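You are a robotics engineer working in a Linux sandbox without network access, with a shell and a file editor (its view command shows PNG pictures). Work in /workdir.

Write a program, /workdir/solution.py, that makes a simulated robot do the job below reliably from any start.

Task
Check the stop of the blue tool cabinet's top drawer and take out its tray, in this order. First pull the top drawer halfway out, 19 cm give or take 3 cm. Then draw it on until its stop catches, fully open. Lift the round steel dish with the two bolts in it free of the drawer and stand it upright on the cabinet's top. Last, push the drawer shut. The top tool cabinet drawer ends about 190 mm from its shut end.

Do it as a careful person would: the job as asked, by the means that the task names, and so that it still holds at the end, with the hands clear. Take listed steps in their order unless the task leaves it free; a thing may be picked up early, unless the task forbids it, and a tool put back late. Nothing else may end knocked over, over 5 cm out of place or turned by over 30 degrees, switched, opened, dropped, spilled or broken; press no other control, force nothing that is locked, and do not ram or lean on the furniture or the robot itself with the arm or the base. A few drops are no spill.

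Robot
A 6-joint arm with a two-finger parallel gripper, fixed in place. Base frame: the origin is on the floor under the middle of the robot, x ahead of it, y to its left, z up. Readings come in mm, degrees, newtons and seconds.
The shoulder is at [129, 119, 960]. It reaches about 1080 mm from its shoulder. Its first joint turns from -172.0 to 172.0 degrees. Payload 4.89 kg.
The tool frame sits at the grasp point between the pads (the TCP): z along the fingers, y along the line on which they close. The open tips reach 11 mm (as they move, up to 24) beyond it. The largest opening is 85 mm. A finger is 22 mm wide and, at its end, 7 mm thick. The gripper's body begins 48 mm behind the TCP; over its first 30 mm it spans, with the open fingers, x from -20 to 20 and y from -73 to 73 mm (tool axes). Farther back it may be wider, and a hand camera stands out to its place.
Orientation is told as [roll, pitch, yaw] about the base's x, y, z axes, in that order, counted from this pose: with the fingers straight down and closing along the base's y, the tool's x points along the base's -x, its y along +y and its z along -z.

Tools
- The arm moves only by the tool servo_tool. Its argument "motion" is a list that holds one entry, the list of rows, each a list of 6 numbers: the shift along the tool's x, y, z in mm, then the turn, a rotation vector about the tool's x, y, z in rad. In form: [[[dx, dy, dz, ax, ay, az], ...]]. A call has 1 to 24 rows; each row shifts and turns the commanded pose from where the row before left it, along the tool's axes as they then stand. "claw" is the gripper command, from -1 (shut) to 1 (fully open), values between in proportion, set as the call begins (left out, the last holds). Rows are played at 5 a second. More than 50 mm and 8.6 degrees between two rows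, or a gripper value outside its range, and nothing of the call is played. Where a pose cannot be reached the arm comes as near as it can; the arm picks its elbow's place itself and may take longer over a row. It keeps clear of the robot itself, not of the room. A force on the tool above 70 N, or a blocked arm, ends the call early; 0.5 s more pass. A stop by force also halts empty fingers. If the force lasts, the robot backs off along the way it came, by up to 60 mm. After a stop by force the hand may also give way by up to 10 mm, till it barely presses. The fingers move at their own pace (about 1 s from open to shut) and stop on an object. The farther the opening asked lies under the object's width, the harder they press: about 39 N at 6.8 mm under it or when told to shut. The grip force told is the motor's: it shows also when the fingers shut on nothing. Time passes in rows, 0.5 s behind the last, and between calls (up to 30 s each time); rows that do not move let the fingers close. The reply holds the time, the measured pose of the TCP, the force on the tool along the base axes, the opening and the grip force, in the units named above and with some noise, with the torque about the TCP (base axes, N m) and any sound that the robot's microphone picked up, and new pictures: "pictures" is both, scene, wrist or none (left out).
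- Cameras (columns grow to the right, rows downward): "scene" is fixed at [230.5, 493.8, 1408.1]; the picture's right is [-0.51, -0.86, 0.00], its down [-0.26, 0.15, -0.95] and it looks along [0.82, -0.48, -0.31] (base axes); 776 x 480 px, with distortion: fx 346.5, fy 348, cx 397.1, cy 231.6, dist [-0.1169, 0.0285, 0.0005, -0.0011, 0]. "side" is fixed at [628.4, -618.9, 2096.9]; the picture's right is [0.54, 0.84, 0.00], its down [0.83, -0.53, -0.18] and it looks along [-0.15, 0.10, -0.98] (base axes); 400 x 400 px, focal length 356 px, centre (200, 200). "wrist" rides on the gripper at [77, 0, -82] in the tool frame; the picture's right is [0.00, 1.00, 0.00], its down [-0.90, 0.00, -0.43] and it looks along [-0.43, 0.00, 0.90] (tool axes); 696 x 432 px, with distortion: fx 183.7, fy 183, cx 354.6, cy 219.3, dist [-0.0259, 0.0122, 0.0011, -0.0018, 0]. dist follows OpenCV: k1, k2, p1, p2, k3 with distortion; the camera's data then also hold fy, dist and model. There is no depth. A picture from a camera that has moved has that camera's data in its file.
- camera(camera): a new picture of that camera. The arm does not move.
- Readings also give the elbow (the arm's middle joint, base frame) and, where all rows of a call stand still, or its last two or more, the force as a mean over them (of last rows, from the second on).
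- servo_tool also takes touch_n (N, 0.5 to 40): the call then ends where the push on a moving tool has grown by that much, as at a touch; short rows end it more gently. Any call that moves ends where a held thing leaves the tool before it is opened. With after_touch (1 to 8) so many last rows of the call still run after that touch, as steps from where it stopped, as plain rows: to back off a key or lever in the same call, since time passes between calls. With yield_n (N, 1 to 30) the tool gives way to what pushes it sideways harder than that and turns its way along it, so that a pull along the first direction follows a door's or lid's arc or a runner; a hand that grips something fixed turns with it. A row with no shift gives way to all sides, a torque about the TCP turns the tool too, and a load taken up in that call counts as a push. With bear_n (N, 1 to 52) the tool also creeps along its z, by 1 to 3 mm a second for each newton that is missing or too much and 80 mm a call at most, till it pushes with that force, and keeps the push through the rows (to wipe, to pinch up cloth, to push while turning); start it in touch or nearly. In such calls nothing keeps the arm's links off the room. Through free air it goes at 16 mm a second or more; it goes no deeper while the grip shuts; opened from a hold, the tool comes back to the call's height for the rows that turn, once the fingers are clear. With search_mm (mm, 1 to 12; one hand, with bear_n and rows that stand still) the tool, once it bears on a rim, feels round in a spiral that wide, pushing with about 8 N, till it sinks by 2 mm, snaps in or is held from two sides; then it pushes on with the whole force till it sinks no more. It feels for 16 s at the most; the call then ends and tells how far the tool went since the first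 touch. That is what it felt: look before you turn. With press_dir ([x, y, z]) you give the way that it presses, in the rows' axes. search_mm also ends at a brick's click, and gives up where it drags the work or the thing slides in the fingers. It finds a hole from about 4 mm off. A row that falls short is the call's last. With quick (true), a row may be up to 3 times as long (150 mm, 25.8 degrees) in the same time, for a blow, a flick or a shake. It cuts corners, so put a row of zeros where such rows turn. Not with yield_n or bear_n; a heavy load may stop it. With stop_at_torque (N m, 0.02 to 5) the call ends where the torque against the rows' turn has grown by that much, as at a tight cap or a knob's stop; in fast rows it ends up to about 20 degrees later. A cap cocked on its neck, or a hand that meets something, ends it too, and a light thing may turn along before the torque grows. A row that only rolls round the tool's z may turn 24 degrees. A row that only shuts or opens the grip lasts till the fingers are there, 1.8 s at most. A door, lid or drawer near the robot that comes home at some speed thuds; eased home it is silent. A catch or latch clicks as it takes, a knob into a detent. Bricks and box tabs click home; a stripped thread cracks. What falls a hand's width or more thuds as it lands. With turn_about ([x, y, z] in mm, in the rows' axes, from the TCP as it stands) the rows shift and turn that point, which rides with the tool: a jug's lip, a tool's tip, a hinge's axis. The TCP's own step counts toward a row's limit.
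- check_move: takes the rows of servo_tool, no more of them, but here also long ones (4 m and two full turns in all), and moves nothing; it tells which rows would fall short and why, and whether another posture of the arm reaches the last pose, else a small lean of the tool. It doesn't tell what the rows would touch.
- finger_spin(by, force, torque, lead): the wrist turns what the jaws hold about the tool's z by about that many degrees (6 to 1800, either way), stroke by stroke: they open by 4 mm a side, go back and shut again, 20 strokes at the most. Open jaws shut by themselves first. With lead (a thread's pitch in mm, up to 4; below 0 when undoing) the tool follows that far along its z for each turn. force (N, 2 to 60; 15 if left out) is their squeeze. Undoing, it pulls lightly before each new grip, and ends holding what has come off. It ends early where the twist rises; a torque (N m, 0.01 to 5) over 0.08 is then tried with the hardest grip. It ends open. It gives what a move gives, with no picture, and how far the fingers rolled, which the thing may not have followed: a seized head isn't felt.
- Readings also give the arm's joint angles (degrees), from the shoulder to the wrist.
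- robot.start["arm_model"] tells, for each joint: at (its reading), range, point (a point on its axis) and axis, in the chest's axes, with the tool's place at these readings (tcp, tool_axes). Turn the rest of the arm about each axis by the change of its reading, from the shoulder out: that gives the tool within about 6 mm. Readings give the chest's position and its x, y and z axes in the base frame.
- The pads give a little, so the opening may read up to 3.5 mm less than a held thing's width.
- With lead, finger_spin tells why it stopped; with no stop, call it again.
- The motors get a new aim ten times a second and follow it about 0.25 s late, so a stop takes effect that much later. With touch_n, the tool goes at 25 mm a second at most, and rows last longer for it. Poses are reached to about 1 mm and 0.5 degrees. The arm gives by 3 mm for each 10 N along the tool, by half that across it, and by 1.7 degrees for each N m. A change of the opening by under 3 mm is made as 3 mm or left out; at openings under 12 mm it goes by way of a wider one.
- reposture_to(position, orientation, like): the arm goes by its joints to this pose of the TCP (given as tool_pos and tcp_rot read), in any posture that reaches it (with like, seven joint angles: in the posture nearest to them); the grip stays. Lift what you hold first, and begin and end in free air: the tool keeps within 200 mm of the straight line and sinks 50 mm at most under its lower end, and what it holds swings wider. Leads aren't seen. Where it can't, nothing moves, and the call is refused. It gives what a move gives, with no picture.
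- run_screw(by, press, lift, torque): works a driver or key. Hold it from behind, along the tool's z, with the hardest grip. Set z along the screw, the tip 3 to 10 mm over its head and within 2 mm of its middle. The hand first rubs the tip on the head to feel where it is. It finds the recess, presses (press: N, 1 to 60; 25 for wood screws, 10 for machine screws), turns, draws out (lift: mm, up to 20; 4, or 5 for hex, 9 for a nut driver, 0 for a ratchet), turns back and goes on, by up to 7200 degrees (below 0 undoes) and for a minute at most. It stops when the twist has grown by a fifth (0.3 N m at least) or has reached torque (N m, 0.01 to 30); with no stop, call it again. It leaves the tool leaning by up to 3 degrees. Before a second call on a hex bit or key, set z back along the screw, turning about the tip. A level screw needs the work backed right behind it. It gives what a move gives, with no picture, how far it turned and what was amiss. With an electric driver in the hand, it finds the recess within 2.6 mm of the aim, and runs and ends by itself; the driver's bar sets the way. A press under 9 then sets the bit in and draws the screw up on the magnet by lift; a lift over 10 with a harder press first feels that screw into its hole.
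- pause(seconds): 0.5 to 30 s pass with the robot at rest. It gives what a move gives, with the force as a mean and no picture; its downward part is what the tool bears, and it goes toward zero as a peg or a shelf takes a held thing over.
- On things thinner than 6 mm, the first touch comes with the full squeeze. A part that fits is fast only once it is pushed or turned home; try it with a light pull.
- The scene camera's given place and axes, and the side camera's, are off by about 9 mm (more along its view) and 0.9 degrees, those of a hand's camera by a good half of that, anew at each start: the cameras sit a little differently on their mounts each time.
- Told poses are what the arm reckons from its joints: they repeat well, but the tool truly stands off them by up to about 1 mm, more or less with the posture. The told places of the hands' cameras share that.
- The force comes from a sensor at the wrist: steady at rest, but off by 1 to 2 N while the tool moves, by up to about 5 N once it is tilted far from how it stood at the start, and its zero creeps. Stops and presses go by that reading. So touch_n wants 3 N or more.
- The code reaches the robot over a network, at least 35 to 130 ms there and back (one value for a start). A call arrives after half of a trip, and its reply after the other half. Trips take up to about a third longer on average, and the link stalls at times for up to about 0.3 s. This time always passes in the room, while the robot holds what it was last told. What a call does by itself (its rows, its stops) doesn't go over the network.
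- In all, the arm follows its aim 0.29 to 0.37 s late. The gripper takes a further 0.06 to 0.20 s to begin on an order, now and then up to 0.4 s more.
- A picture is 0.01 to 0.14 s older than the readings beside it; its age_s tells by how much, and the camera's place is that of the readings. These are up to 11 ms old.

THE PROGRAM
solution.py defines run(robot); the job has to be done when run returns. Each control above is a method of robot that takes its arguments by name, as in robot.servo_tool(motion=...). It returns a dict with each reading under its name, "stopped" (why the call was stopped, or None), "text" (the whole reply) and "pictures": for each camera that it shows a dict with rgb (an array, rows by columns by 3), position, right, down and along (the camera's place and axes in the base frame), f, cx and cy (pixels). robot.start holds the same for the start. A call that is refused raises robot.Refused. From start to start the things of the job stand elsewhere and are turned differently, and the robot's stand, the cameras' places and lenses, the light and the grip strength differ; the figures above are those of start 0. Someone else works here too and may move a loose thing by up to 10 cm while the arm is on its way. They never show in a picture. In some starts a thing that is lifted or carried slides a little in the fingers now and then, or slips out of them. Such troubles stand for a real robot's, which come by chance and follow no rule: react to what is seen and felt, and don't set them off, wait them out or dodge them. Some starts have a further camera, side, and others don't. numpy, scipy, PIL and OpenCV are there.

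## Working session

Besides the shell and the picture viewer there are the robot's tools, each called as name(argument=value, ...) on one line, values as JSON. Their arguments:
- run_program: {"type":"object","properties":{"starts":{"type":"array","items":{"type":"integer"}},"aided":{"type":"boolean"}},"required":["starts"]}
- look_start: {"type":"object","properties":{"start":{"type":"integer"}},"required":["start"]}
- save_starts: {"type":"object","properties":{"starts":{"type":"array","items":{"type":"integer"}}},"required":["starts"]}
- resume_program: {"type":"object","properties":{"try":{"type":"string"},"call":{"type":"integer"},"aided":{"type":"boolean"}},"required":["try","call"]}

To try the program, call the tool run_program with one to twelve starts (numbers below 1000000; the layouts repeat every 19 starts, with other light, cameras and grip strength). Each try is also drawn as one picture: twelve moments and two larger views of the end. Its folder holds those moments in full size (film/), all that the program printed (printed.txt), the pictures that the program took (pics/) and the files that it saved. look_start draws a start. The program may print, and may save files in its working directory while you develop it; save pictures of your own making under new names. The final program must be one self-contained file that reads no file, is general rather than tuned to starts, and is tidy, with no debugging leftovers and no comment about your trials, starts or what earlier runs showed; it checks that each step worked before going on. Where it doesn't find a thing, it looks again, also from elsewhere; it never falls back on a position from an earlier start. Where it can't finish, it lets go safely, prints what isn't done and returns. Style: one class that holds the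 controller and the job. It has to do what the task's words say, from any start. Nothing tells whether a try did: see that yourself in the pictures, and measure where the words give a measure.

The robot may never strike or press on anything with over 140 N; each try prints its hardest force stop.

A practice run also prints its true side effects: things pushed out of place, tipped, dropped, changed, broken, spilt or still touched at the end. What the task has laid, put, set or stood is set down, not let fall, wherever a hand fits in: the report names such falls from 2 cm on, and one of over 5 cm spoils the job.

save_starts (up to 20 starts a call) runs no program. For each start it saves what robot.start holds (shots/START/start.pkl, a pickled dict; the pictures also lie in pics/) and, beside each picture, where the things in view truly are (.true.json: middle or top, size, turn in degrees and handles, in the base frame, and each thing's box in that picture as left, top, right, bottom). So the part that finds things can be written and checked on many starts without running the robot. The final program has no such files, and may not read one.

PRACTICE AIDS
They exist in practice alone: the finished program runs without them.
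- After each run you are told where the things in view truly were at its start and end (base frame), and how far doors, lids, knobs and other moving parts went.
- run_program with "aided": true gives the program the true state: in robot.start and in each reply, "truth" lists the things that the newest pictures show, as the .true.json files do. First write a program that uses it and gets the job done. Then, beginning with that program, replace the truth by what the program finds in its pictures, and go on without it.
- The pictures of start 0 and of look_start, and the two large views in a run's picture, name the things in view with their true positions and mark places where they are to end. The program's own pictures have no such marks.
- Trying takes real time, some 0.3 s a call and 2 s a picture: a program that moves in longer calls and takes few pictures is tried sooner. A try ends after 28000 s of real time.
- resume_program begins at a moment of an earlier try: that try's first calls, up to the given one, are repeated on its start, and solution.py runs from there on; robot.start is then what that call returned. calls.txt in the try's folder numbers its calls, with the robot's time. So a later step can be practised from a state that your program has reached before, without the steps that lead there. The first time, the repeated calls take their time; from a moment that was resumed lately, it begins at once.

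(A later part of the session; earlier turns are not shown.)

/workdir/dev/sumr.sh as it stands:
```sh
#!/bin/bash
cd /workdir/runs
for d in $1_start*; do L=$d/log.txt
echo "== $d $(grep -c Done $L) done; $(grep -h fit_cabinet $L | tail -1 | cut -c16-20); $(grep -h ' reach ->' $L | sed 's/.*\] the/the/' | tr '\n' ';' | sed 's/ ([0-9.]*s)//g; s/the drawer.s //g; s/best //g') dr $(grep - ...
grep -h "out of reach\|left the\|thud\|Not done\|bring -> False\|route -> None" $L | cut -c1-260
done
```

run_program(starts=[24,21,33,36,34,37,27,30,19,26])

```text
start 24: the program ran to its end; ended at 170 s after 68 calls; force stops 0; side effects: none; picture: runs/012_start24/film.png
truly, at the start (base frame, mm): top tool cabinet drawer middle [615.0, -685.0, 872.0], slid to 0.0 (shut 0.0, open 375.0); tool cabinet top top [684.0, -755.0, 960.0], turned -135.0 degrees
truly, at the end (base frame, mm): top tool cabinet drawer middle [615.0, -685.0, 872.0], slid to -0.0 (shut 0.0, open 375.0); steel parts dish middle [593.0, -690.0, 981.0], turned 47.0 degrees; tool cabinet top top [684.0, -755.0, 960.0], turned -135.0 degrees; bolt middle [577.0, -674.0, 983.0], turned 47.0 degrees; bolt middle [609.0, -705.0, 983.0], turned 47.0 degrees; bolt middle [658.0, -601.0, 969.0], turned 146.0 degrees; bolt middle [742.0, -629.0, 969.0], turned 65.0 degrees; second tool cabinet drawer middle [615.0, -685.0, 779.0], slid to 0.0 (shut 0.0, open 375.0)
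truly, parts that move: top tool cabinet drawer slides from 0 (shut) to 375 (open) mm: 0 at the start, 0 to 375 on the way, -0 at the end; second tool cabinet drawer slides from 0 (shut) to 375 (open) mm: 0 at the start, 0 to 0 on the way, 0 at the end; third tool cabinet drawer slides from 0 (shut) to 375 (open) mm: 0 at the start, 0 to 0 on the way, 0 at the end; fourth tool cabinet drawer slides from 0 (shut) to 375 (open) mm: 0 at the start, 0 to 0 on the way, 0 at the end

start 21: the program ran to its end; ended at 147 s after 57 calls; force stops 0; side effects: none; picture: runs/012_start21/film.png
truly, at the start (base frame, mm): top tool cabinet drawer middle [199.0, 933.0, 872.0], slid to 0.0 (shut 0.0, open 375.0); tool cabinet top top [129.0, 1003.0, 960.0], turned 45.0 degrees
truly, at the end (base frame, mm): top tool cabinet drawer middle [199.0, 933.0, 872.0], slid to -0.0 (shut 0.0, open 375.0); steel parts dish middle [246.0, 962.0, 981.0], turned -134.0 degrees; tool cabinet top top [129.0, 1003.0, 960.0], turned 45.0 degrees; bolt middle [156.0, 849.0, 969.0], turned -34.0 degrees; bolt middle [262.0, 947.0, 983.0], turned -134.0 degrees; bolt middle [230.0, 977.0, 983.0], turned -134.0 degrees; bolt middle [71.0, 877.0, 969.0], turned -115.0 degrees; folded cleaning cloth middle [-81.0, 894.0, 970.0], turned -135.0 degrees; second tool cabinet drawer middle [199.0, 933.0, 779.0], slid to 0.0 (shut 0.0, open 375.0)
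truly, parts that move: top tool cabinet drawer slides from 0 (shut) to 375 (open) mm: 0 at the start, 0 to 375 on the way, -0 at the end; second tool cabinet drawer slides from 0 (shut) to 375 (open) mm: 0 at the start, 0 to 0 on the way, 0 at the end; third tool cabinet drawer slides from 0 (shut) to 375 (open) mm: 0 at the start, 0 to 0 on the way, 0 at the end; fourth tool cabinet drawer slides from 0 (shut) to 375 (open) mm: 0 at the start, 0 to 0 on the way, 0 at the end

start 33: the program ran to its end; ended at 158 s after 59 calls; force stops 0; side effects: none; picture: runs/012_start33/film.png
truly, at the start (base frame, mm): top tool cabinet drawer middle [234.0, 968.0, 872.0], slid to 0.0 (shut 0.0, open 375.0); tool cabinet top top [164.0, 1038.0, 960.0], turned 45.0 degrees; folded cleaning cloth middle [-46.0, 930.0, 970.0], turned -135.0 degrees
truly, at the end (base frame, mm): top tool cabinet drawer middle [234.0, 968.0, 872.0], slid to -0.0 (shut 0.0, open 375.0); steel parts dish middle [257.0, 972.0, 981.0], turned -139.0 degrees; tool cabinet top top [164.0, 1038.0, 960.0], turned 45.0 degrees; bolt middle [191.0, 884.0, 969.0], turned -34.0 degrees; bolt middle [271.0, 956.0, 983.0], turned -138.0 degrees; bolt middle [242.0, 989.0, 983.0], turned -139.0 degrees; bolt middle [106.0, 912.0, 969.0], turned -115.0 degrees; folded cleaning cloth middle [-46.0, 930.0, 970.0], turned -135.0 degrees; second tool cabinet drawer middle [234.0, 968.0, 779.0], slid to 0.0 (shut 0.0, open 375.0)
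truly, parts that move: top tool cabinet drawer slides from 0 (shut) to 375 (open) mm: 0 at the start, 0 to 375 on the way, -0 at the end; second tool cabinet drawer slides from 0 (shut) to 375 (open) mm: 0 at the start, 0 to 0 on the way, 0 at the end; third tool cabinet drawer slides from 0 (shut) to 375 (open) mm: 0 at the start, 0 to 0 on the way, 0 at the end; fourth tool cabinet drawer slides from 0 (shut) to 375 (open) mm: 0 at the start, 0 to 0 on the way, 0 at the end

start 36: the program ran to its end; ended at 147 s after 59 calls; force stops 0; side effects: none; picture: runs/012_start36/film.png
truly, at the start (base frame, mm): top tool cabinet drawer middle [199.0, 1004.0, 872.0], slid to 0.0 (shut 0.0, open 375.0); tool cabinet top top [129.0, 1073.0, 960.0], turned 45.0 degrees
truly, at the end (base frame, mm): top tool cabinet drawer middle [199.0, 1004.0, 872.0], slid to -0.0 (shut 0.0, open 375.0); steel parts dish middle [229.0, 987.0, 981.0], turned -142.0 degrees; tool cabinet top top [129.0, 1073.0, 960.0], turned 45.0 degrees; bolt middle [243.0, 969.0, 983.0], turned -140.0 degrees; bolt middle [156.0, 919.0, 969.0], turned -34.0 degrees; bolt middle [215.0, 1004.0, 983.0], turned -142.0 degrees; bolt middle [71.0, 948.0, 969.0], turned -115.0 degrees; folded cleaning cloth middle [-81.0, 965.0, 970.0], turned -135.0 degrees; second tool cabinet drawer middle [199.0, 1004.0, 779.0], slid to 0.0 (shut 0.0, open 375.0)
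truly, parts that move: top tool cabinet drawer slides from 0 (shut) to 375 (open) mm: 0 at the start, 0 to 375 on the way, -0 at the end; second tool cabinet drawer slides from 0 (shut) to 375 (open) mm: 0 at the start, 0 to 0 on the way, 0 at the end; third tool cabinet drawer slides from 0 (shut) to 375 (open) mm: 0 at the start, 0 to 0 on the way, 0 at the end; fourth tool cabinet drawer slides from 0 (shut) to 375 (open) mm: 0 at the start, 0 to 0 on the way, 0 at the end

start 34: the program ran to its end; ended at 150 s after 59 calls; force stops 0; side effects: none; picture: runs/012_start34/film.png
truly, at the start (base frame, mm): top tool cabinet drawer middle [92.0, 968.0, 872.0], slid to 0.0 (shut 0.0, open 375.0); tool cabinet top top [23.0, 1038.0, 960.0], turned 45.0 degrees
truly, at the end (base frame, mm): top tool cabinet drawer middle [92.0, 968.0, 872.0], slid to -0.0 (shut 0.0, open 375.0); steel parts dish middle [121.0, 982.0, 981.0], turned -137.0 degrees; tool cabinet top top [23.0, 1038.0, 960.0], turned 45.0 degrees; bolt middle [50.0, 884.0, 969.0], turned -34.0 degrees; bolt middle [137.0, 966.0, 983.0], turned -137.0 degrees; bolt middle [106.0, 998.0, 983.0], turned -137.0 degrees; bolt middle [-35.0, 912.0, 969.0], turned -115.0 degrees; folded cleaning cloth middle [-187.0, 930.0, 970.0], turned -135.0 degrees; second tool cabinet drawer middle [92.0, 968.0, 779.0], slid to 0.0 (shut 0.0, open 375.0)
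truly, parts that move: top tool cabinet drawer slides from 0 (shut) to 375 (open) mm: 0 at the start, 0 to 375 on the way, -0 at the end; second tool cabinet drawer slides from 0 (shut) to 375 (open) mm: 0 at the start, 0 to 0 on the way, 0 at the end; third tool cabinet drawer slides from 0 (shut) to 375 (open) mm: 0 at the start, 0 to 0 on the way, 0 at the end; fourth tool cabinet drawer slides from 0 (shut) to 375 (open) mm: 0 at the start, 0 to 0 on the way, 0 at the end

start 37: the program ran to its end; ended at 150 s after 57 calls; force stops 0; side effects: none; picture: runs/012_start37/film.png
truly, at the start (base frame, mm): top tool cabinet drawer middle [750.0, 619.0, 872.0], slid to 0.0 (shut 0.0, open 375.0); tool cabinet top top [750.0, 718.0, 960.0], turned 0.0 degrees; bolt middle [660.0, 590.0, 969.0], turned -79.0 degrees
truly, at the end (base frame, mm): top tool cabinet drawer middle [750.0, 619.0, 872.0], slid to -0.0 (shut 0.0, open 375.0); steel parts dish middle [847.0, 606.0, 981.0], turned 177.0 degrees; tool cabinet top top [750.0, 718.0, 960.0], turned 0.0 degrees; bolt middle [660.0, 590.0, 969.0], turned -79.0 degrees; bolt middle [846.0, 584.0, 983.0], turned 178.0 degrees; bolt middle [848.0, 628.0, 983.0], turned 178.0 degrees; bolt middle [620.0, 670.0, 969.0], turned -160.0 degrees; folded cleaning cloth middle [525.0, 790.0, 970.0], turned 180.0 degrees; second tool cabinet drawer middle [750.0, 619.0, 779.0], slid to 0.0 (shut 0.0, open 375.0)
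truly, parts that move: top tool cabinet drawer slides from 0 (shut) to 375 (open) mm: 0 at the start, 0 to 375 on the way, -0 at the end; second tool cabinet drawer slides from 0 (shut) to 375 (open) mm: 0 at the start, 0 to 0 on the way, 0 at the end; third tool cabinet drawer slides from 0 (shut) to 375 (open) mm: 0 at the start, 0 to 0 on the way, 0 at the end; fourth tool cabinet drawer slides from 0 (shut) to 375 (open) mm: 0 at the start, 0 to 0 on the way, 0 at the end

start 27: the program ran to its end; ended at 153 s after 57 calls; force stops 0; side effects: none; picture: runs/012_start27/film.png
truly, at the start (base frame, mm): top tool cabinet drawer middle [163.0, 897.0, 872.0], slid to 0.0 (shut 0.0, open 375.0); tool cabinet top top [93.0, 967.0, 960.0], turned 45.0 degrees; bolt middle [120.0, 813.0, 969.0], turned -34.0 degrees; bolt middle [35.0, 841.0, 969.0], turned -115.0 degrees
truly, at the end (base frame, mm): top tool cabinet drawer middle [163.0, 897.0, 872.0], slid to -0.0 (shut 0.0, open 375.0); steel parts dish middle [182.0, 906.0, 981.0], turned -136.0 degrees; tool cabinet top top [93.0, 967.0, 960.0], turned 45.0 degrees; bolt middle [197.0, 891.0, 983.0], turned -136.0 degrees; bolt middle [120.0, 813.0, 969.0], turned -34.0 degrees; bolt middle [167.0, 922.0, 983.0], turned -136.0 degrees; bolt middle [35.0, 841.0, 969.0], turned -115.0 degrees; folded cleaning cloth middle [-117.0, 859.0, 970.0], turned -135.0 degrees; second tool cabinet drawer middle [163.0, 897.0, 779.0], slid to 0.0 (shut 0.0, open 375.0)
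truly, parts that move: top tool cabinet drawer slides from 0 (shut) to 375 (open) mm: 0 at the start, 0 to 375 on the way, -0 at the end; second tool cabinet drawer slides from 0 (shut) to 375 (open) mm: 0 at the start, 0 to 0 on the way, 0 at the end; third tool cabinet drawer slides from 0 (shut) to 375 (open) mm: 0 at the start, 0 to 0 on the way, 0 at the end; fourth tool cabinet drawer slides from 0 (shut) to 375 (open) mm: 0 at the start, 0 to 0 on the way, 0 at the end

start 30: the program ran to its end; ended at 150 s after 57 calls; force stops 0; side effects: none; picture: runs/012_start30/film.png
truly, at the start (base frame, mm): top tool cabinet drawer middle [128.0, 933.0, 872.0], slid to 0.0 (shut 0.0, open 375.0); tool cabinet top top [58.0, 1003.0, 960.0], turned 45.0 degrees
truly, at the end (base frame, mm): top tool cabinet drawer middle [128.0, 933.0, 872.0], slid to -0.0 (shut 0.0, open 375.0); steel parts dish middle [162.0, 952.0, 981.0], turned -133.0 degrees; tool cabinet top top [58.0, 1003.0, 960.0], turned 45.0 degrees; bolt middle [85.0, 849.0, 969.0], turned -34.0 degrees; bolt middle [178.0, 937.0, 983.0], turned -133.0 degrees; bolt middle [146.0, 967.0, 983.0], turned -134.0 degrees; bolt middle [0.0, 877.0, 969.0], turned -115.0 degrees; folded cleaning cloth middle [-152.0, 894.0, 970.0], turned -135.0 degrees; second tool cabinet drawer middle [128.0, 933.0, 779.0], slid to 0.0 (shut 0.0, open 375.0)
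truly, parts that move: top tool cabinet drawer slides from 0 (shut) to 375 (open) mm: 0 at the start, 0 to 375 on the way, -0 at the end; second tool cabinet drawer slides from 0 (shut) to 375 (open) mm: 0 at the start, 0 to 0 on the way, 0 at the end; third tool cabinet drawer slides from 0 (shut) to 375 (open) mm: 0 at the start, 0 to 0 on the way, 0 at the end; fourth tool cabinet drawer slides from 0 (shut) to 375 (open) mm: 0 at the start, 0 to 0 on the way, 0 at the end

start 19: the program ran to its end; ended at 173 s after 67 calls; force stops 0; side effects: none; picture: runs/012_start19/film.png
truly, at the start (base frame, mm): top tool cabinet drawer middle [685.0, -615.0, 872.0], slid to 0.0 (shut 0.0, open 375.0); tool cabinet top top [755.0, -685.0, 960.0], turned -135.0 degrees
truly, at the end (base frame, mm): top tool cabinet drawer middle [685.0, -615.0, 872.0], slid to -0.0 (shut 0.0, open 375.0); steel parts dish middle [661.0, -620.0, 981.0], turned 42.0 degrees; tool cabinet top top [755.0, -685.0, 960.0], turned -135.0 degrees; bolt middle [647.0, -604.0, 983.0], turned 43.0 degrees; bolt middle [677.0, -636.0, 983.0], turned 43.0 degrees; bolt middle [728.0, -530.0, 969.0], turned 146.0 degrees; bolt middle [813.0, -559.0, 969.0], turned 65.0 degrees; second tool cabinet drawer middle [685.0, -615.0, 779.0], slid to 0.0 (shut 0.0, open 375.0); folded cleaning cloth middle [965.0, -576.0, 970.0], turned 45.0 degrees
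truly, parts that move: top tool cabinet drawer slides from 0 (shut) to 375 (open) mm: 0 at the start, 0 to 375 on the way, -0 at the end; second tool cabinet drawer slides from 0 (shut) to 375 (open) mm: 0 at the start, 0 to 0 on the way, 0 at the end; third tool cabinet drawer slides from 0 (shut) to 375 (open) mm: 0 at the start, 0 to 0 on the way, 0 at the end; fourth tool cabinet drawer slides from 0 (shut) to 375 (open) mm: 0 at the start, 0 to 0 on the way, 0 at the end

start 26: the program ran to its end; ended at 148 s after 59 calls; force stops 0; side effects: none; picture: runs/012_start26/film.png
truly, at the start (base frame, mm): top tool cabinet drawer middle [850.0, 519.0, 872.0], slid to 0.0 (shut 0.0, open 375.0); tool cabinet top top [850.0, 618.0, 960.0], turned 0.0 degrees
truly, at the end (base frame, mm): top tool cabinet drawer middle [850.0, 519.0, 872.0], slid to -0.0 (shut 0.0, open 375.0); steel parts dish middle [879.0, 510.0, 981.0], turned -178.0 degrees; tool cabinet top top [850.0, 618.0, 960.0], turned 0.0 degrees; bolt middle [760.0, 490.0, 969.0], turned -79.0 degrees; bolt middle [880.0, 488.0, 983.0], turned -178.0 degrees; bolt middle [879.0, 532.0, 983.0], turned -178.0 degrees; bolt middle [720.0, 570.0, 969.0], turned -160.0 degrees; folded cleaning cloth middle [625.0, 690.0, 970.0], turned 180.0 degrees; second tool cabinet drawer middle [850.0, 519.0, 779.0], slid to 0.0 (shut 0.0, open 375.0)
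truly, parts that move: top tool cabinet drawer slides from 0 (shut) to 375 (open) mm: 0 at the start, 0 to 375 on the way, -0 at the end; second tool cabinet drawer slides from 0 (shut) to 375 (open) mm: 0 at the start, 0 to 0 on the way, 0 at the end; third tool cabinet drawer slides from 0 (shut) to 375 (open) mm: 0 at the start, 0 to 0 on the way, 0 at the end; fourth tool cabinet drawer slides from 0 (shut) to 375 (open) mm: 0 at the start, 0 to 0 on the way, 0 at the end
```

```bash
/workdir/dev/sumr.sh 012
```

```text
== 012_start19 5 done;  0.98; pull [(0.62, -0.37)];front [(1.0, 0.0)];front [(1.0, 0.0)];the dish [(1.0, 0.34)];pull [(1.0, -0.1)]; dr 0.0 92.0 190.0 374.0 0.0  hang 3.5 1.6 2.5 2.2 
== 012_start21 5 done;  0.97; pull [(0.92, -0.1)];front [(1.0, 0.0)];the dish [(1.0, 0.26)];pull [(1.0, 0.1)]; dr -1.0 184.0 373.0 -1.0  hang 0.1 0.1 0.1 0.6 
== 012_start24 5 done;  0.99; pull [(0.69, -0.35)];front [(1.0, 0.0)];front [(1.0, 0.0)];the dish [(1.0, 0.37)];pull [(0.8, 0.05)]; dr -1.0 92.0 187.0 373.0 -1.0  hang 0.5 -0.5 -6.1 -5.6 -6.1 
== 012_start26 5 done;  0.97; pull [(0.94, -0.18)];front [(1.0, 0.0)];the dish [(1.0, 0.31)];pull [(1.0, 0.1)]; dr -1.0 185.0 373.0 -1.0  hang 0.8 0.8 -0.4 0.6 0.6 
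== 012_start27 5 done;  0.97; pull [(0.93, -0.13)];front [(1.0, 0.0)];the dish [(1.0, 0.14)];pull [(1.0, 0.1)]; dr 0.0 187.0 374.0 0.0  hang 1.0 -2.3 -3.6 -3.6 
== 012_start30 5 done;  0.97; pull [(0.94, -0.07)];front [(1.0, 0.0)];the dish [(1.0, 0.26)];pull [(1.0, 0.1)]; dr -1.0 186.0 372.0 -1.0  hang 1.4 0.1 -0.5 0.3 
== 012_start33 5 done;  0.97; pull [(0.91, -0.07)];front [(1.0, 0.0)];the dish [(1.0, 0.17)];pull [(1.0, 0.1)]; dr -1.0 185.0 373.0 0.0  hang 1.4 0.9 0.3 -0.1 -0.3 
== 012_start34 5 done;  0.98; pull [(0.94, -0.07)];front [(1.0, 0.0)];the dish [(1.0, 0.25)];pull [(1.0, 0.1)]; dr 0.0 186.0 374.0 0.0  hang -1.0 -0.4 -0.1 -0.5 -0.7 
== 012_start36 5 done;  0.97; pull [(0.94, -0.07)];front [(1.0, -0.04)];the dish [(0.92, -0.1)];pull [(1.0, 0.1)]; dr 0.0 187.0 374.0 -1.0  hang -0.6 -0.7 -3.6 -5.3 -3.8 
== 012_start37 5 done;  0.97; pull [(0.94, -0.07)];front [(1.0, 0.0)];the dish [(1.0, 0.26)];pull [(1.0, 0.1)]; dr -1.0 184.0 372.0 -1.0  hang 3.1 -1.0 2.2 1.9 
```

```bash
cd /workdir/runs; for s in 24 36; do sed -n '/the dish best/,/Done: stand/p' 012_start$s/log.txt | grep -v "fit_dish.* 0.[0-3]" | cut -c1-175; done
```

```text
 reach -> [ -89.2 -334.3  958.8] 195 [-68.9 -18.5  -1.9] [  20. -110. 1002.] [ 29.8   8.  -95.1] the dish best [(1.0, 0.37)] (0.0s)
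  look v11 w 26.0 
 fit_dish -> [  -0.  -310.6  893.7   -0.2    0. ] 0.97  (0.0s)
   t103 n18 {'touch_n': 5} p [ -69.4 -328.7  891.8] F [ 0.4 -0.2  1.2] w 26.0 0.1 q [-53  28  98 132 106 -24] 
   t106 n7  p [ -67.9 -328.9  892.5] F [ 2.7 -0.7  2.2] w 2.7 29.9 q [-53  27  98 133 106 -23] 
   t107 n2 {'touch_n': 12} p [ -69.8 -329.1  906.3] F [ 0.1 -0.1 -3.8] w 2.7 29.5 q [-53  26  97 130 106 -24] 
  look v12 w 2.7 
 fit_dish -> [  -2.3 -308.6  903.9   -1.4    2.1] 1.00  (0.0s)
 see_hang -> depth 0.5 [ -2.3 -66.6  23. ] [ -1.1 -33.4 -94.3]  (0.2s)
 bring -> True  (0.2s)
   t109 n4 {'touch_n': 12} p [ -67.8 -354.9  907.8] F [ 0.4  0.6 -3.3] w 2.7 29.2 q [-52  23 102 134 108 -24] 
  look v13 w 2.7 
 fit_dish -> [   0.9 -334.2  907.7   -0.1   -0.4] 1.00  (0.0s)
 see_hang -> depth -0.5 [ -2.  -67.4  24.4] [ -0.9 -33.3 -94.3]  (0.2s)
 bring -> True  (0.2s)
   t115 n17 {'touch_n': 12} p [ -69.  -356.  1037.4] F [ 0.   0.  -4.4] w 2.7 29.8 q [-52  15  92 116 108 -24] 
  look v14 w 2.7 
 fit_dish -> [   1.5 -334.8 1031.5   -0.4   -0.3] 1.00  (0.0s)
 see_hang -> depth -6.1 [ -2.  -67.3  30.5] [ -1.3 -33.5 -94.2]  (0.3s)
 bring -> True  (0.3s)
   t126 n29 {'touch_n': 12} p [ -50.5 -132.9 1042.4] F [ 0.8 -0.1 -4. ] w 2.7 28.9 q [-52  48  39  96 108 -23] 
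  look v15 w 2.7 
 fit_dish -> [  19.5 -111.7 1036.    -0.3    0.5] 1.00  (0.0s)
 see_hang -> depth -5.6 [ -2.2 -66.9  30.1] [ -1.5 -33.8 -94.1]  (0.2s)
 bring -> True  (0.2s)
   t131 n25 {'touch_n': 4} p [ -50.1 -131.5 1006.3] F [ 0.6  0.4 -1.6] w 2.7 29.3 q [-52  49  44 101 108 -23] ['stopped in row 21: the force on the tool changed by as much as 
  look v16 w 2.7 
 see_hang -> depth -6.1 [ -2.  -67.1  29.9] [ -1.3 -33.  -94.4]  (0.2s)
   t133 n5  p [ -50.2 -131.5 1006.3] F [ 0.9 -0.1  0.6] w 26.0 0.1 q [-52  49  44 101 108 -23] 
   t135 n7  p [ -72.  -139.1 1072. ] F [0.1 0.4 0.5] w 26.0 0.0 q [-50  48  36  92 108 -22] 
   t138 n6  p [   9.6 -198.1 1246.2] F [ 1.2 -0.5  0. ] w 85.2 0.1 q [-64  31  42  92  86 -10] 
  look v17 w 85.2 
 fit_dish -> [  19.4 -110.2 1002.1    0.4   -0.1] 1.00  (0.0s)
Done: stand the dish on the top.
 reach -> [  28.7 -430.4  958.8] 210 [-61.8 -35.7  -1.9] [  10. -130. 1002.] [ 26.8  15.5 -95.1] the dish best [(0.92, -0.1)] (0.0s)
  look v10 w 26.0 
   t76 n17 {'touch_n': 5} p [  48.2 -421.1  892.2] F [ 0.5 -0.2  0.4] w 26.0 0.1 q [  53   55   51  123   84 -111] 
   t78 n7  p [  48.2 -419.7  893.1] F [-0.1  2.3  1.5] w 4.4 25.2 q [  53   55   51  124   84 -111] 
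   t80 n2 {'touch_n': 12} p [  47.7 -422.6  906.1] F [ 0.5  0.4 -3.9] w 4.4 25.8 q [  53   55   50  120   83 -111] 
  look v11 w 4.4 
 see_hang -> depth -0.6 [  3.4 -68.6  25.3] [  2.  -33.8 -94.1]  (0.2s)
   t81 n2 {'touch_n': 12} p [  44.6 -417.9  909.9] F [ 0.8  0.1 -3.5] w 4.4 25.1 q [  54   53   53  125   84 -110] 
  look v12 w 4.4 
 fit_dish -> [ 109.8 -384.7  909.1   -0.1    0. ] 0.98  (0.0s)
 see_hang -> depth -0.7 [  3.8 -68.5  25.6] [  2.3 -34.  -94. ]  (0.3s)
 bring -> True  (0.5s)
   t87 n16 {'touch_n': 12} p [  44.9 -418.2 1036.9] F [ 1.1  0.5 -3.9] w 4.4 25.6 q [  54   50   41  109   84 -110] 
  look v13 w 4.4 
 see_hang -> depth -3.6 [  2.3 -69.4  28.4] [  4.6 -33.2 -94.2]  (0.2s)
 bring -> True  (0.2s)
   t100 n35 {'touch_n': 12} p [ -55.1 -165.  1041.1] F [ 0.6 -0.5 -3.8] w 2.8 23.0 q [ 73  57  26 103  92 -93] 
  look v14 w 2.8 
 fit_dish -> [  11.6 -131.7 1035.7    1.3    0.8] 1.00  (0.0s)
 see_hang -> depth -5.3 [  4.1 -68.2  30.1] [  7.4 -33.3 -94. ]  (0.2s)
 bring -> True  (0.2s)
   t106 n25 {'touch_n': 4} p [ -56.3 -165.9 1005.5] F [ 0.8  0.2 -1.4] w 2.8 23.5 q [ 73  56  34 110  92 -93] ['stopped in row 21: the force on the tool changed by as much as 
  look v15 w 2.8 
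 see_hang -> depth -3.8 [  4.  -67.9  28.3] [  7.  -33.3 -94. ]  (0.2s)
   t108 n5  p [ -56.3 -165.9 1005.5] F [ 0.6 -0.1  0.5] w 26.0 0.0 q [ 73  56  34 110  92 -93] 
   t111 n7  p [ -78.3 -174.3 1070.2] F [ 0.8 -0.2  0.3] w 26.0 0.0 q [ 73  51  33 104  92 -92] 
   t114 n13  p [ -95.5 -205.5 1227.4] F [ 1.3 -0.2  0.2] w 85.1 0.0 q [ 70  41  34 104  85  -9] 
  look v16 w 85.1 
Done: stand the dish on the top.
```

View /workdir/runs/012_start24/film.png

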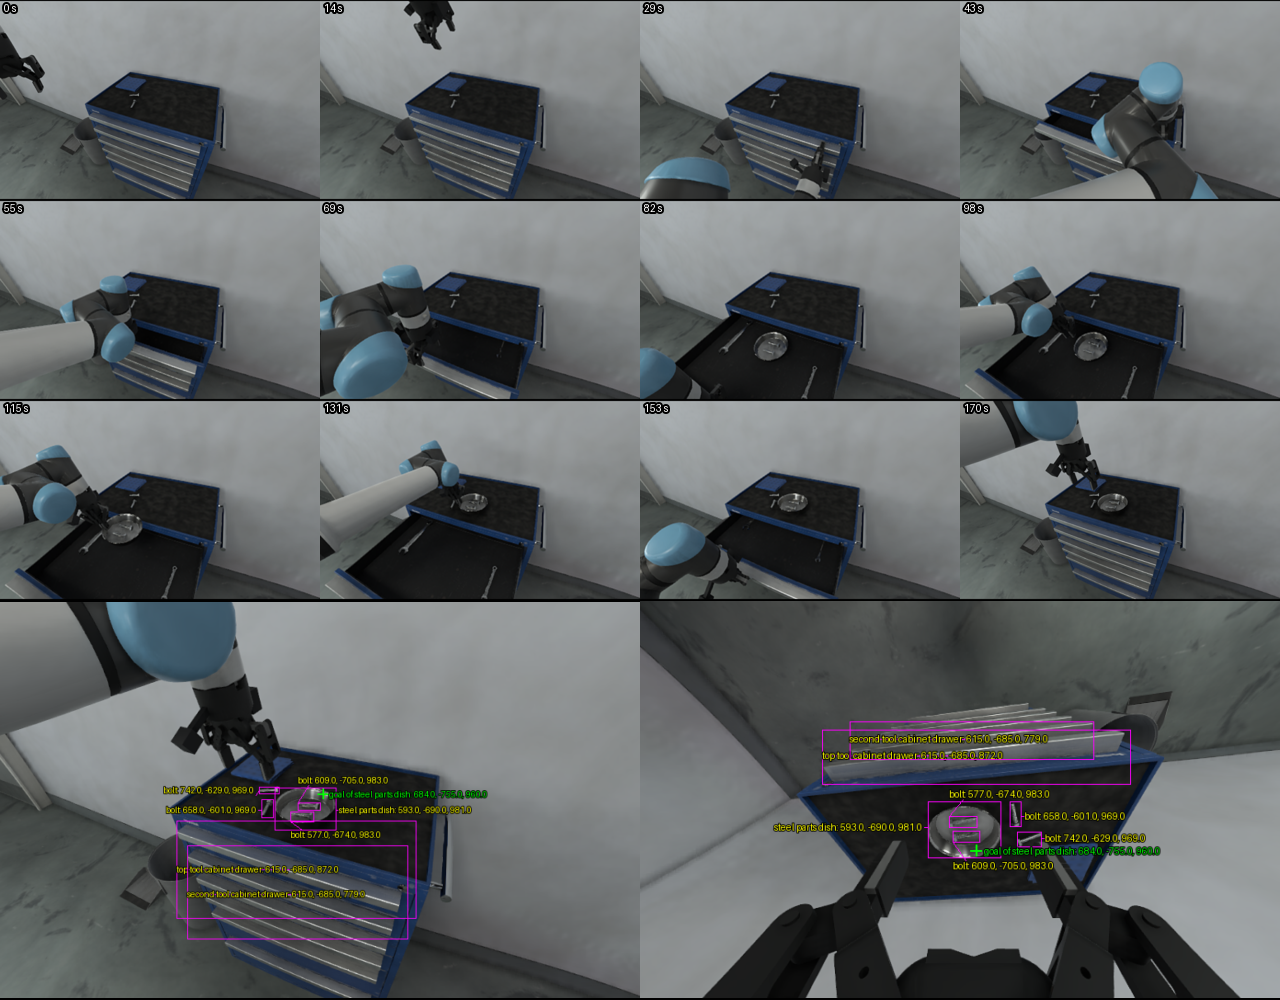

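run_program(starts=[101,102,103,104,105,106,107,108,109,110,111,112])

```text
start 101: the program ran to its end; ended at 153 s after 62 calls; force stops 0; side effects: none; picture: runs/013_start101/film.png
truly, at the start (base frame, mm): top tool cabinet drawer middle [250.0, -919.0, 872.0], slid to 0.0 (shut 0.0, open 375.0); tool cabinet top top [250.0, -1018.0, 960.0], turned 180.0 degrees
truly, at the end (base frame, mm): top tool cabinet drawer middle [250.0, -919.0, 872.0], slid to -0.0 (shut 0.0, open 375.0); steel parts dish middle [228.0, -906.0, 981.0], turned -5.0 degrees; tool cabinet top top [250.0, -1018.0, 960.0], turned 180.0 degrees; bolt middle [230.0, -884.0, 983.0], turned -5.0 degrees; bolt middle [227.0, -928.0, 983.0], turned -5.0 degrees; bolt middle [340.0, -890.0, 969.0], turned 101.0 degrees; bolt middle [380.0, -970.0, 969.0], turned 20.0 degrees; second tool cabinet drawer middle [250.0, -919.0, 779.0], slid to 0.0 (shut 0.0, open 375.0)
truly, parts that move: top tool cabinet drawer slides from 0 (shut) to 375 (open) mm: 0 at the start, 0 to 375 on the way, -0 at the end; second tool cabinet drawer slides from 0 (shut) to 375 (open) mm: 0 at the start, 0 to 0 on the way, 0 at the end; third tool cabinet drawer slides from 0 (shut) to 375 (open) mm: 0 at the start, 0 to 0 on the way, 0 at the end; fourth tool cabinet drawer slides from 0 (shut) to 375 (open) mm: 0 at the start, 0 to 0 on the way, 0 at the end

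start 102: the program ran to its end; ended at 146 s after 57 calls; force stops 0; side effects: none; picture: runs/013_start102/film.png
truly, at the start (base frame, mm): top tool cabinet drawer middle [850.0, 519.0, 872.0], slid to 0.0 (shut 0.0, open 375.0); tool cabinet top top [850.0, 618.0, 960.0], turned 0.0 degrees
truly, at the end (base frame, mm): top tool cabinet drawer middle [850.0, 519.0, 872.0], slid to -0.0 (shut 0.0, open 375.0); steel parts dish middle [880.0, 508.0, 981.0], turned 180.0 degrees; tool cabinet top top [850.0, 618.0, 960.0], turned 0.0 degrees; bolt middle [760.0, 490.0, 969.0], turned -79.0 degrees; bolt middle [880.0, 486.0, 983.0], turned 180.0 degrees; bolt middle [880.0, 530.0, 983.0], turned 180.0 degrees; bolt middle [720.0, 570.0, 969.0], turned -160.0 degrees; folded cleaning cloth middle [625.0, 690.0, 970.0], turned 180.0 degrees; second tool cabinet drawer middle [850.0, 519.0, 779.0], slid to 0.0 (shut 0.0, open 375.0)
truly, parts that move: top tool cabinet drawer slides from 0 (shut) to 375 (open) mm: 0 at the start, 0 to 375 on the way, -0 at the end; second tool cabinet drawer slides from 0 (shut) to 375 (open) mm: 0 at the start, 0 to 0 on the way, 0 at the end; third tool cabinet drawer slides from 0 (shut) to 375 (open) mm: 0 at the start, 0 to 0 on the way, 0 at the end; fourth tool cabinet drawer slides from 0 (shut) to 375 (open) mm: 0 at the start, 0 to 0 on the way, 0 at the end

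start 103: the program ran to its end; ended at 153 s after 57 calls; force stops 0; side effects: none; picture: runs/013_start103/film.png
truly, at the start (base frame, mm): top tool cabinet drawer middle [163.0, 897.0, 872.0], slid to 0.0 (shut 0.0, open 375.0); tool cabinet top top [93.0, 967.0, 960.0], turned 45.0 degrees; bolt middle [120.0, 813.0, 969.0], turned -34.0 degrees
truly, at the end (base frame, mm): top tool cabinet drawer middle [163.0, 897.0, 872.0], slid to -0.0 (shut 0.0, open 375.0); steel parts dish middle [183.0, 905.0, 981.0], turned -137.0 degrees; tool cabinet top top [93.0, 967.0, 960.0], turned 45.0 degrees; bolt middle [198.0, 889.0, 983.0], turned -137.0 degrees; bolt middle [120.0, 813.0, 969.0], turned -34.0 degrees; bolt middle [168.0, 921.0, 983.0], turned -137.0 degrees; bolt middle [35.0, 841.0, 969.0], turned -115.0 degrees; folded cleaning cloth middle [-117.0, 859.0, 970.0], turned -135.0 degrees; second tool cabinet drawer middle [163.0, 897.0, 779.0], slid to 0.0 (shut 0.0, open 375.0)
truly, parts that move: top tool cabinet drawer slides from 0 (shut) to 375 (open) mm: 0 at the start, 0 to 375 on the way, -0 at the end; second tool cabinet drawer slides from 0 (shut) to 375 (open) mm: 0 at the start, 0 to 0 on the way, 0 at the end; third tool cabinet drawer slides from 0 (shut) to 375 (open) mm: 0 at the start, 0 to 0 on the way, 0 at the end; fourth tool cabinet drawer slides from 0 (shut) to 375 (open) mm: 0 at the start, 0 to 0 on the way, 0 at the end

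start 104: the program ran to its end; ended at 148 s after 57 calls; force stops 0; side effects: none; picture: runs/013_start104/film.png
truly, at the start (base frame, mm): top tool cabinet drawer middle [850.0, 519.0, 872.0], slid to 0.0 (shut 0.0, open 375.0); tool cabinet top top [850.0, 618.0, 960.0], turned 0.0 degrees
truly, at the end (base frame, mm): top tool cabinet drawer middle [850.0, 519.0, 872.0], slid to -0.0 (shut 0.0, open 375.0); steel parts dish middle [921.0, 506.0, 981.0], turned 176.0 degrees; tool cabinet top top [850.0, 618.0, 960.0], turned 0.0 degrees; bolt middle [760.0, 490.0, 969.0], turned -79.0 degrees; bolt middle [920.0, 484.0, 983.0], turned 177.0 degrees; bolt middle [922.0, 529.0, 983.0], turned 176.0 degrees; bolt middle [720.0, 570.0, 969.0], turned -160.0 degrees; folded cleaning cloth middle [625.0, 690.0, 970.0], turned 180.0 degrees; second tool cabinet drawer middle [850.0, 519.0, 779.0], slid to 0.0 (shut 0.0, open 375.0)
truly, parts that move: top tool cabinet drawer slides from 0 (shut) to 375 (open) mm: 0 at the start, 0 to 375 on the way, -0 at the end; second tool cabinet drawer slides from 0 (shut) to 375 (open) mm: 0 at the start, 0 to 0 on the way, 0 at the end; third tool cabinet drawer slides from 0 (shut) to 375 (open) mm: 0 at the start, 0 to 0 on the way, 0 at the end; fourth tool cabinet drawer slides from 0 (shut) to 375 (open) mm: 0 at the start, 0 to 0 on the way, 0 at the end

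start 105: the program ran to its end; ended at 147 s after 57 calls; force stops 0; side effects: none; picture: runs/013_start105/film.png
truly, at the start (base frame, mm): top tool cabinet drawer middle [163.0, 968.0, 872.0], slid to 0.0 (shut 0.0, open 375.0); tool cabinet top top [93.0, 1038.0, 960.0], turned 45.0 degrees
truly, at the end (base frame, mm): top tool cabinet drawer middle [163.0, 968.0, 872.0], slid to -0.0 (shut 0.0, open 375.0); steel parts dish middle [195.0, 983.0, 981.0], turned -138.0 degrees; tool cabinet top top [93.0, 1038.0, 960.0], turned 45.0 degrees; bolt middle [120.0, 884.0, 969.0], turned -34.0 degrees; bolt middle [210.0, 967.0, 983.0], turned -138.0 degrees; bolt middle [181.0, 999.0, 983.0], turned -138.0 degrees; bolt middle [35.0, 912.0, 969.0], turned -115.0 degrees; folded cleaning cloth middle [-117.0, 930.0, 970.0], turned -135.0 degrees; second tool cabinet drawer middle [163.0, 968.0, 779.0], slid to 0.0 (shut 0.0, open 375.0)
truly, parts that move: top tool cabinet drawer slides from 0 (shut) to 375 (open) mm: 0 at the start, 0 to 375 on the way, -0 at the end; second tool cabinet drawer slides from 0 (shut) to 375 (open) mm: 0 at the start, 0 to 0 on the way, 0 at the end; third tool cabinet drawer slides from 0 (shut) to 375 (open) mm: 0 at the start, 0 to 0 on the way, 0 at the end; fourth tool cabinet drawer slides from 0 (shut) to 375 (open) mm: 0 at the start, 0 to 0 on the way, 0 at the end

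start 106: the program ran to its end; ended at 149 s after 59 calls; force stops 0; side effects: none; picture: runs/013_start106/film.png
truly, at the start (base frame, mm): top tool cabinet drawer middle [128.0, 933.0, 872.0], slid to 0.0 (shut 0.0, open 375.0); tool cabinet top top [58.0, 1003.0, 960.0], turned 45.0 degrees
truly, at the end (base frame, mm): top tool cabinet drawer middle [128.0, 933.0, 872.0], slid to -0.0 (shut 0.0, open 375.0); steel parts dish middle [156.0, 947.0, 981.0], turned -135.0 degrees; tool cabinet top top [58.0, 1003.0, 960.0], turned 45.0 degrees; bolt middle [85.0, 849.0, 969.0], turned -34.0 degrees; bolt middle [171.0, 932.0, 983.0], turned -135.0 degrees; bolt middle [141.0, 963.0, 983.0], turned -135.0 degrees; bolt middle [0.0, 877.0, 969.0], turned -115.0 degrees; folded cleaning cloth middle [-152.0, 894.0, 970.0], turned -135.0 degrees; second tool cabinet drawer middle [128.0, 933.0, 779.0], slid to 0.0 (shut 0.0, open 375.0)
truly, parts that move: top tool cabinet drawer slides from 0 (shut) to 375 (open) mm: 0 at the start, 0 to 375 on the way, -0 at the end; second tool cabinet drawer slides from 0 (shut) to 375 (open) mm: 0 at the start, 0 to 0 on the way, 0 at the end; third tool cabinet drawer slides from 0 (shut) to 375 (open) mm: 0 at the start, 0 to 0 on the way, 0 at the end; fourth tool cabinet drawer slides from 0 (shut) to 375 (open) mm: 0 at the start, 0 to 0 on the way, 0 at the end

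start 107: the program ran to its end; ended at 146 s after 59 calls; force stops 0; side effects: none; picture: runs/013_start107/film.png
truly, at the start (base frame, mm): top tool cabinet drawer middle [128.0, 933.0, 872.0], slid to 0.0 (shut 0.0, open 375.0); tool cabinet top top [58.0, 1003.0, 960.0], turned 45.0 degrees
truly, at the end (base frame, mm): top tool cabinet drawer middle [128.0, 933.0, 872.0], slid to -0.0 (shut 0.0, open 375.0); steel parts dish middle [158.0, 948.0, 981.0], turned -137.0 degrees; tool cabinet top top [58.0, 1003.0, 960.0], turned 45.0 degrees; bolt middle [85.0, 849.0, 969.0], turned -34.0 degrees; bolt middle [173.0, 932.0, 983.0], turned -136.0 degrees; bolt middle [143.0, 964.0, 983.0], turned -136.0 degrees; bolt middle [0.0, 877.0, 969.0], turned -115.0 degrees; folded cleaning cloth middle [-152.0, 894.0, 970.0], turned -135.0 degrees; second tool cabinet drawer middle [128.0, 933.0, 779.0], slid to 0.0 (shut 0.0, open 375.0)
truly, parts that move: top tool cabinet drawer slides from 0 (shut) to 375 (open) mm: 0 at the start, 0 to 375 on the way, -0 at the end; second tool cabinet drawer slides from 0 (shut) to 375 (open) mm: 0 at the start, 0 to 0 on the way, 0 at the end; third tool cabinet drawer slides from 0 (shut) to 375 (open) mm: 0 at the start, 0 to 0 on the way, 0 at the end; fourth tool cabinet drawer slides from 0 (shut) to 375 (open) mm: 0 at the start, 0 to 0 on the way, 0 at the end

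start 108: the program ran to its end; ended at 153 s after 59 calls; force stops 0; side effects: none; picture: runs/013_start108/film.png
truly, at the start (base frame, mm): top tool cabinet drawer middle [600.0, -569.0, 872.0], slid to 0.0 (shut 0.0, open 375.0); tool cabinet top top [600.0, -668.0, 960.0], turned 180.0 degrees; bolt middle [690.0, -540.0, 969.0], turned 101.0 degrees
truly, at the end (base frame, mm): top tool cabinet drawer middle [600.0, -569.0, 872.0], slid to -0.0 (shut 0.0, open 375.0); steel parts dish middle [575.0, -559.0, 981.0], turned 3.0 degrees; tool cabinet top top [600.0, -668.0, 960.0], turned 180.0 degrees; bolt middle [574.0, -537.0, 983.0], turned 3.0 degrees; bolt middle [576.0, -581.0, 983.0], turned 3.0 degrees; bolt middle [690.0, -540.0, 969.0], turned 101.0 degrees; bolt middle [730.0, -620.0, 969.0], turned 20.0 degrees; second tool cabinet drawer middle [600.0, -569.0, 779.0], slid to 0.0 (shut 0.0, open 375.0); folded cleaning cloth middle [825.0, -740.0, 970.0], turned 0.0 degrees
truly, parts that move: top tool cabinet drawer slides from 0 (shut) to 375 (open) mm: 0 at the start, 0 to 375 on the way, -0 at the end; second tool cabinet drawer slides from 0 (shut) to 375 (open) mm: 0 at the start, 0 to 0 on the way, 0 at the end; third tool cabinet drawer slides from 0 (shut) to 375 (open) mm: 0 at the start, 0 to 0 on the way, 0 at the end; fourth tool cabinet drawer slides from 0 (shut) to 375 (open) mm: 0 at the start, 0 to 0 on the way, 0 at the end

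start 109: the program ran to its end; ended at 156 s after 59 calls; force stops 0; side effects: none; picture: runs/013_start109/film.png
truly, at the start (base frame, mm): top tool cabinet drawer middle [234.0, 968.0, 872.0], slid to 0.0 (shut 0.0, open 375.0); tool cabinet top top [164.0, 1038.0, 960.0], turned 45.0 degrees
truly, at the end (base frame, mm): top tool cabinet drawer middle [234.0, 968.0, 872.0], slid to -0.0 (shut 0.0, open 375.0); steel parts dish middle [255.0, 973.0, 981.0], turned -138.0 degrees; tool cabinet top top [164.0, 1038.0, 960.0], turned 45.0 degrees; bolt middle [191.0, 884.0, 969.0], turned -34.0 degrees; bolt middle [269.0, 956.0, 983.0], turned -138.0 degrees; bolt middle [239.0, 989.0, 983.0], turned -138.0 degrees; bolt middle [106.0, 912.0, 969.0], turned -115.0 degrees; folded cleaning cloth middle [-46.0, 930.0, 970.0], turned -135.0 degrees; second tool cabinet drawer middle [234.0, 968.0, 779.0], slid to 0.0 (shut 0.0, open 375.0)
truly, parts that move: top tool cabinet drawer slides from 0 (shut) to 375 (open) mm: 0 at the start, 0 to 375 on the way, -0 at the end; second tool cabinet drawer slides from 0 (shut) to 375 (open) mm: 0 at the start, 0 to 0 on the way, 0 at the end; third tool cabinet drawer slides from 0 (shut) to 375 (open) mm: 0 at the start, 0 to 0 on the way, 0 at the end; fourth tool cabinet drawer slides from 0 (shut) to 375 (open) mm: 0 at the start, 0 to 0 on the way, 0 at the end

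start 110: the program ran to its end; ended at 146 s after 57 calls; force stops 0; side effects: none; picture: runs/013_start110/film.png
truly, at the start (base frame, mm): top tool cabinet drawer middle [92.0, 968.0, 872.0], slid to 0.0 (shut 0.0, open 375.0); tool cabinet top top [23.0, 1038.0, 960.0], turned 45.0 degrees
truly, at the end (base frame, mm): top tool cabinet drawer middle [92.0, 968.0, 872.0], slid to -0.0 (shut 0.0, open 375.0); steel parts dish middle [113.0, 971.0, 981.0], turned -133.0 degrees; tool cabinet top top [23.0, 1038.0, 960.0], turned 45.0 degrees; bolt middle [129.0, 956.0, 983.0], turned -134.0 degrees; bolt middle [50.0, 884.0, 969.0], turned -34.0 degrees; bolt middle [97.0, 986.0, 983.0], turned -134.0 degrees; bolt middle [-35.0, 912.0, 969.0], turned -115.0 degrees; folded cleaning cloth middle [-187.0, 930.0, 970.0], turned -135.0 degrees; second tool cabinet drawer middle [92.0, 968.0, 779.0], slid to 0.0 (shut 0.0, open 375.0)
truly, parts that move: top tool cabinet drawer slides from 0 (shut) to 375 (open) mm: 0 at the start, 0 to 375 on the way, -0 at the end; second tool cabinet drawer slides from 0 (shut) to 375 (open) mm: 0 at the start, 0 to 0 on the way, 0 at the end; third tool cabinet drawer slides from 0 (shut) to 375 (open) mm: 0 at the start, 0 to 0 on the way, 0 at the end; fourth tool cabinet drawer slides from 0 (shut) to 375 (open) mm: 0 at the start, 0 to 0 on the way, 0 at the end

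start 111: the program ran to its end; ended at 154 s after 57 calls; force stops 0; side effects: none; picture: runs/013_start111/film.png
truly, at the start (base frame, mm): top tool cabinet drawer middle [800.0, 619.0, 872.0], slid to 0.0 (shut 0.0, open 375.0); tool cabinet top top [800.0, 718.0, 960.0], turned 0.0 degrees
truly, at the end (base frame, mm): top tool cabinet drawer middle [800.0, 619.0, 872.0], slid to -0.0 (shut 0.0, open 375.0); steel parts dish middle [818.0, 607.0, 981.0], turned -178.0 degrees; tool cabinet top top [800.0, 718.0, 960.0], turned 0.0 degrees; bolt middle [710.0, 590.0, 969.0], turned -79.0 degrees; bolt middle [818.0, 585.0, 983.0], turned -178.0 degrees; bolt middle [817.0, 629.0, 983.0], turned -178.0 degrees; bolt middle [670.0, 670.0, 969.0], turned -160.0 degrees; folded cleaning cloth middle [575.0, 790.0, 970.0], turned 180.0 degrees; second tool cabinet drawer middle [800.0, 619.0, 779.0], slid to 0.0 (shut 0.0, open 375.0)
truly, parts that move: top tool cabinet drawer slides from 0 (shut) to 375 (open) mm: 0 at the start, 0 to 375 on the way, -0 at the end; second tool cabinet drawer slides from 0 (shut) to 375 (open) mm: 0 at the start, 0 to 0 on the way, 0 at the end; third tool cabinet drawer slides from 0 (shut) to 375 (open) mm: 0 at the start, 0 to 0 on the way, 0 at the end; fourth tool cabinet drawer slides from 0 (shut) to 375 (open) mm: 0 at the start, 0 to 0 on the way, 0 at the end

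start 112: the program ran to its end; ended at 148 s after 57 calls; force stops 0; side effects: none; picture: runs/013_start112/film.png
truly, at the start (base frame, mm): top tool cabinet drawer middle [199.0, 1004.0, 872.0], slid to 0.0 (shut 0.0, open 375.0); tool cabinet top top [129.0, 1073.0, 960.0], turned 45.0 degrees
truly, at the end (base frame, mm): top tool cabinet drawer middle [199.0, 1004.0, 872.0], slid to -0.0 (shut 0.0, open 375.0); steel parts dish middle [228.0, 984.0, 981.0], turned -136.0 degrees; tool cabinet top top [129.0, 1073.0, 960.0], turned 45.0 degrees; bolt middle [243.0, 968.0, 983.0], turned -136.0 degrees; bolt middle [156.0, 919.0, 969.0], turned -34.0 degrees; bolt middle [213.0, 1000.0, 983.0], turned -136.0 degrees; bolt middle [71.0, 948.0, 969.0], turned -115.0 degrees; folded cleaning cloth middle [-81.0, 965.0, 970.0], turned -135.0 degrees; second tool cabinet drawer middle [199.0, 1004.0, 779.0], slid to 0.0 (shut 0.0, open 375.0)
truly, parts that move: top tool cabinet drawer slides from 0 (shut) to 375 (open) mm: 0 at the start, 0 to 375 on the way, -0 at the end; second tool cabinet drawer slides from 0 (shut) to 375 (open) mm: 0 at the start, 0 to 0 on the way, 0 at the end; third tool cabinet drawer slides from 0 (shut) to 375 (open) mm: 0 at the start, 0 to 0 on the way, 0 at the end; fourth tool cabinet drawer slides from 0 (shut) to 375 (open) mm: 0 at the start, 0 to 0 on the way, 0 at the end
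```

```bash
/workdir/dev/sumr.sh 013
```

```text
== 013_start101 5 done;  0.93; pull [(0.96, -0.11)];front [(1.0, 0.0)];the dish [(1.0, 0.36)];pull [(1.0, 0.05)]; dr 0.0 187.0 373.0 0.0  hang 1.2 1.1 1.2 0.5 1.1 1.5 
== 013_start102 5 done;  0.96; pull [(0.94, -0.18)];front [(1.0, 0.0)];the dish [(1.0, 0.31)];pull [(1.0, 0.1)]; dr -1.0 185.0 373.0 -1.0  hang 2.7 3.8 3.4 2.1 
== 013_start103 5 done;  0.96; pull [(0.93, -0.13)];front [(1.0, 0.0)];the dish [(1.0, 0.14)];pull [(1.0, 0.1)]; dr 0.0 185.0 373.0 -1.0  hang 1.4 -1.2 1.4 1.2 
== 013_start104 5 done;  0.96; pull [(0.94, -0.18)];front [(1.0, 0.0)];the dish [(1.0, 0.26)];pull [(1.0, 0.1)]; dr 0.0 186.0 375.0 0.0  hang 1.0 -3.1 0.1 -1.6 
== 013_start105 5 done;  0.96; pull [(0.94, -0.07)];front [(1.0, 0.0)];the dish [(1.0, 0.25)];pull [(1.0, 0.1)]; dr -1.0 187.0 373.0 -1.0  hang 6.4 3.8 1.4 2.2 
== 013_start106 5 done;  0.97; pull [(0.94, -0.07)];front [(1.0, 0.0)];the dish [(1.0, 0.26)];pull [(1.0, 0.1)]; dr -1.0 187.0 374.0 0.0  hang -0.2 -0.6 -1.8 -0.7 -2.4 
== 013_start107 5 done;  0.98; pull [(0.94, -0.07)];front [(1.0, 0.0)];the dish [(1.0, 0.32)];pull [(1.0, 0.1)]; dr 0.0 186.0 373.0 -1.0  hang 0.2 1.3 2.9 -0.5 1.3 
== 013_start108 5 done;  0.95; pull [(1.0, -0.11)];front [(1.0, 0.0)];the dish [(1.0, 0.21)];pull [(1.0, 0.1)]; dr 0.0 185.0 373.0 0.0  hang 2.6 8.2 -4.7 -4.8 2.6 
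== 013_start109 5 done;  0.97; pull [(0.92, -0.07)];front [(1.0, 0.0)];the dish [(1.0, 0.16)];pull [(1.0, 0.1)]; dr -1.0 187.0 374.0 -1.0  hang -0.2 -0.1 0.1 0.7 0.3 
== 013_start110 5 done;  0.96; pull [(0.94, -0.07)];front [(1.0, 0.0)];the dish [(1.0, 0.25)];pull [(1.0, 0.1)]; dr -2.0 186.0 373.0 -2.0  hang 3.2 2.1 2.1 1.7 
== 013_start111 5 done;  0.95; pull [(0.94, -0.07)];front [(1.0, 0.0)];the dish [(1.0, 0.13)];pull [(1.0, 0.1)]; dr -1.0 184.0 372.0 -1.0  hang 3.0 2.3 -2.1 -1.0 
== 013_start112 5 done;  0.97; pull [(0.94, -0.07)];front [(1.0, -0.04)];the dish [(0.95, -0.1)];pull [(1.0, 0.1)]; dr -1.0 185.0 373.0 -1.0  hang 2.3 -2.3 1.2 0.4 
```

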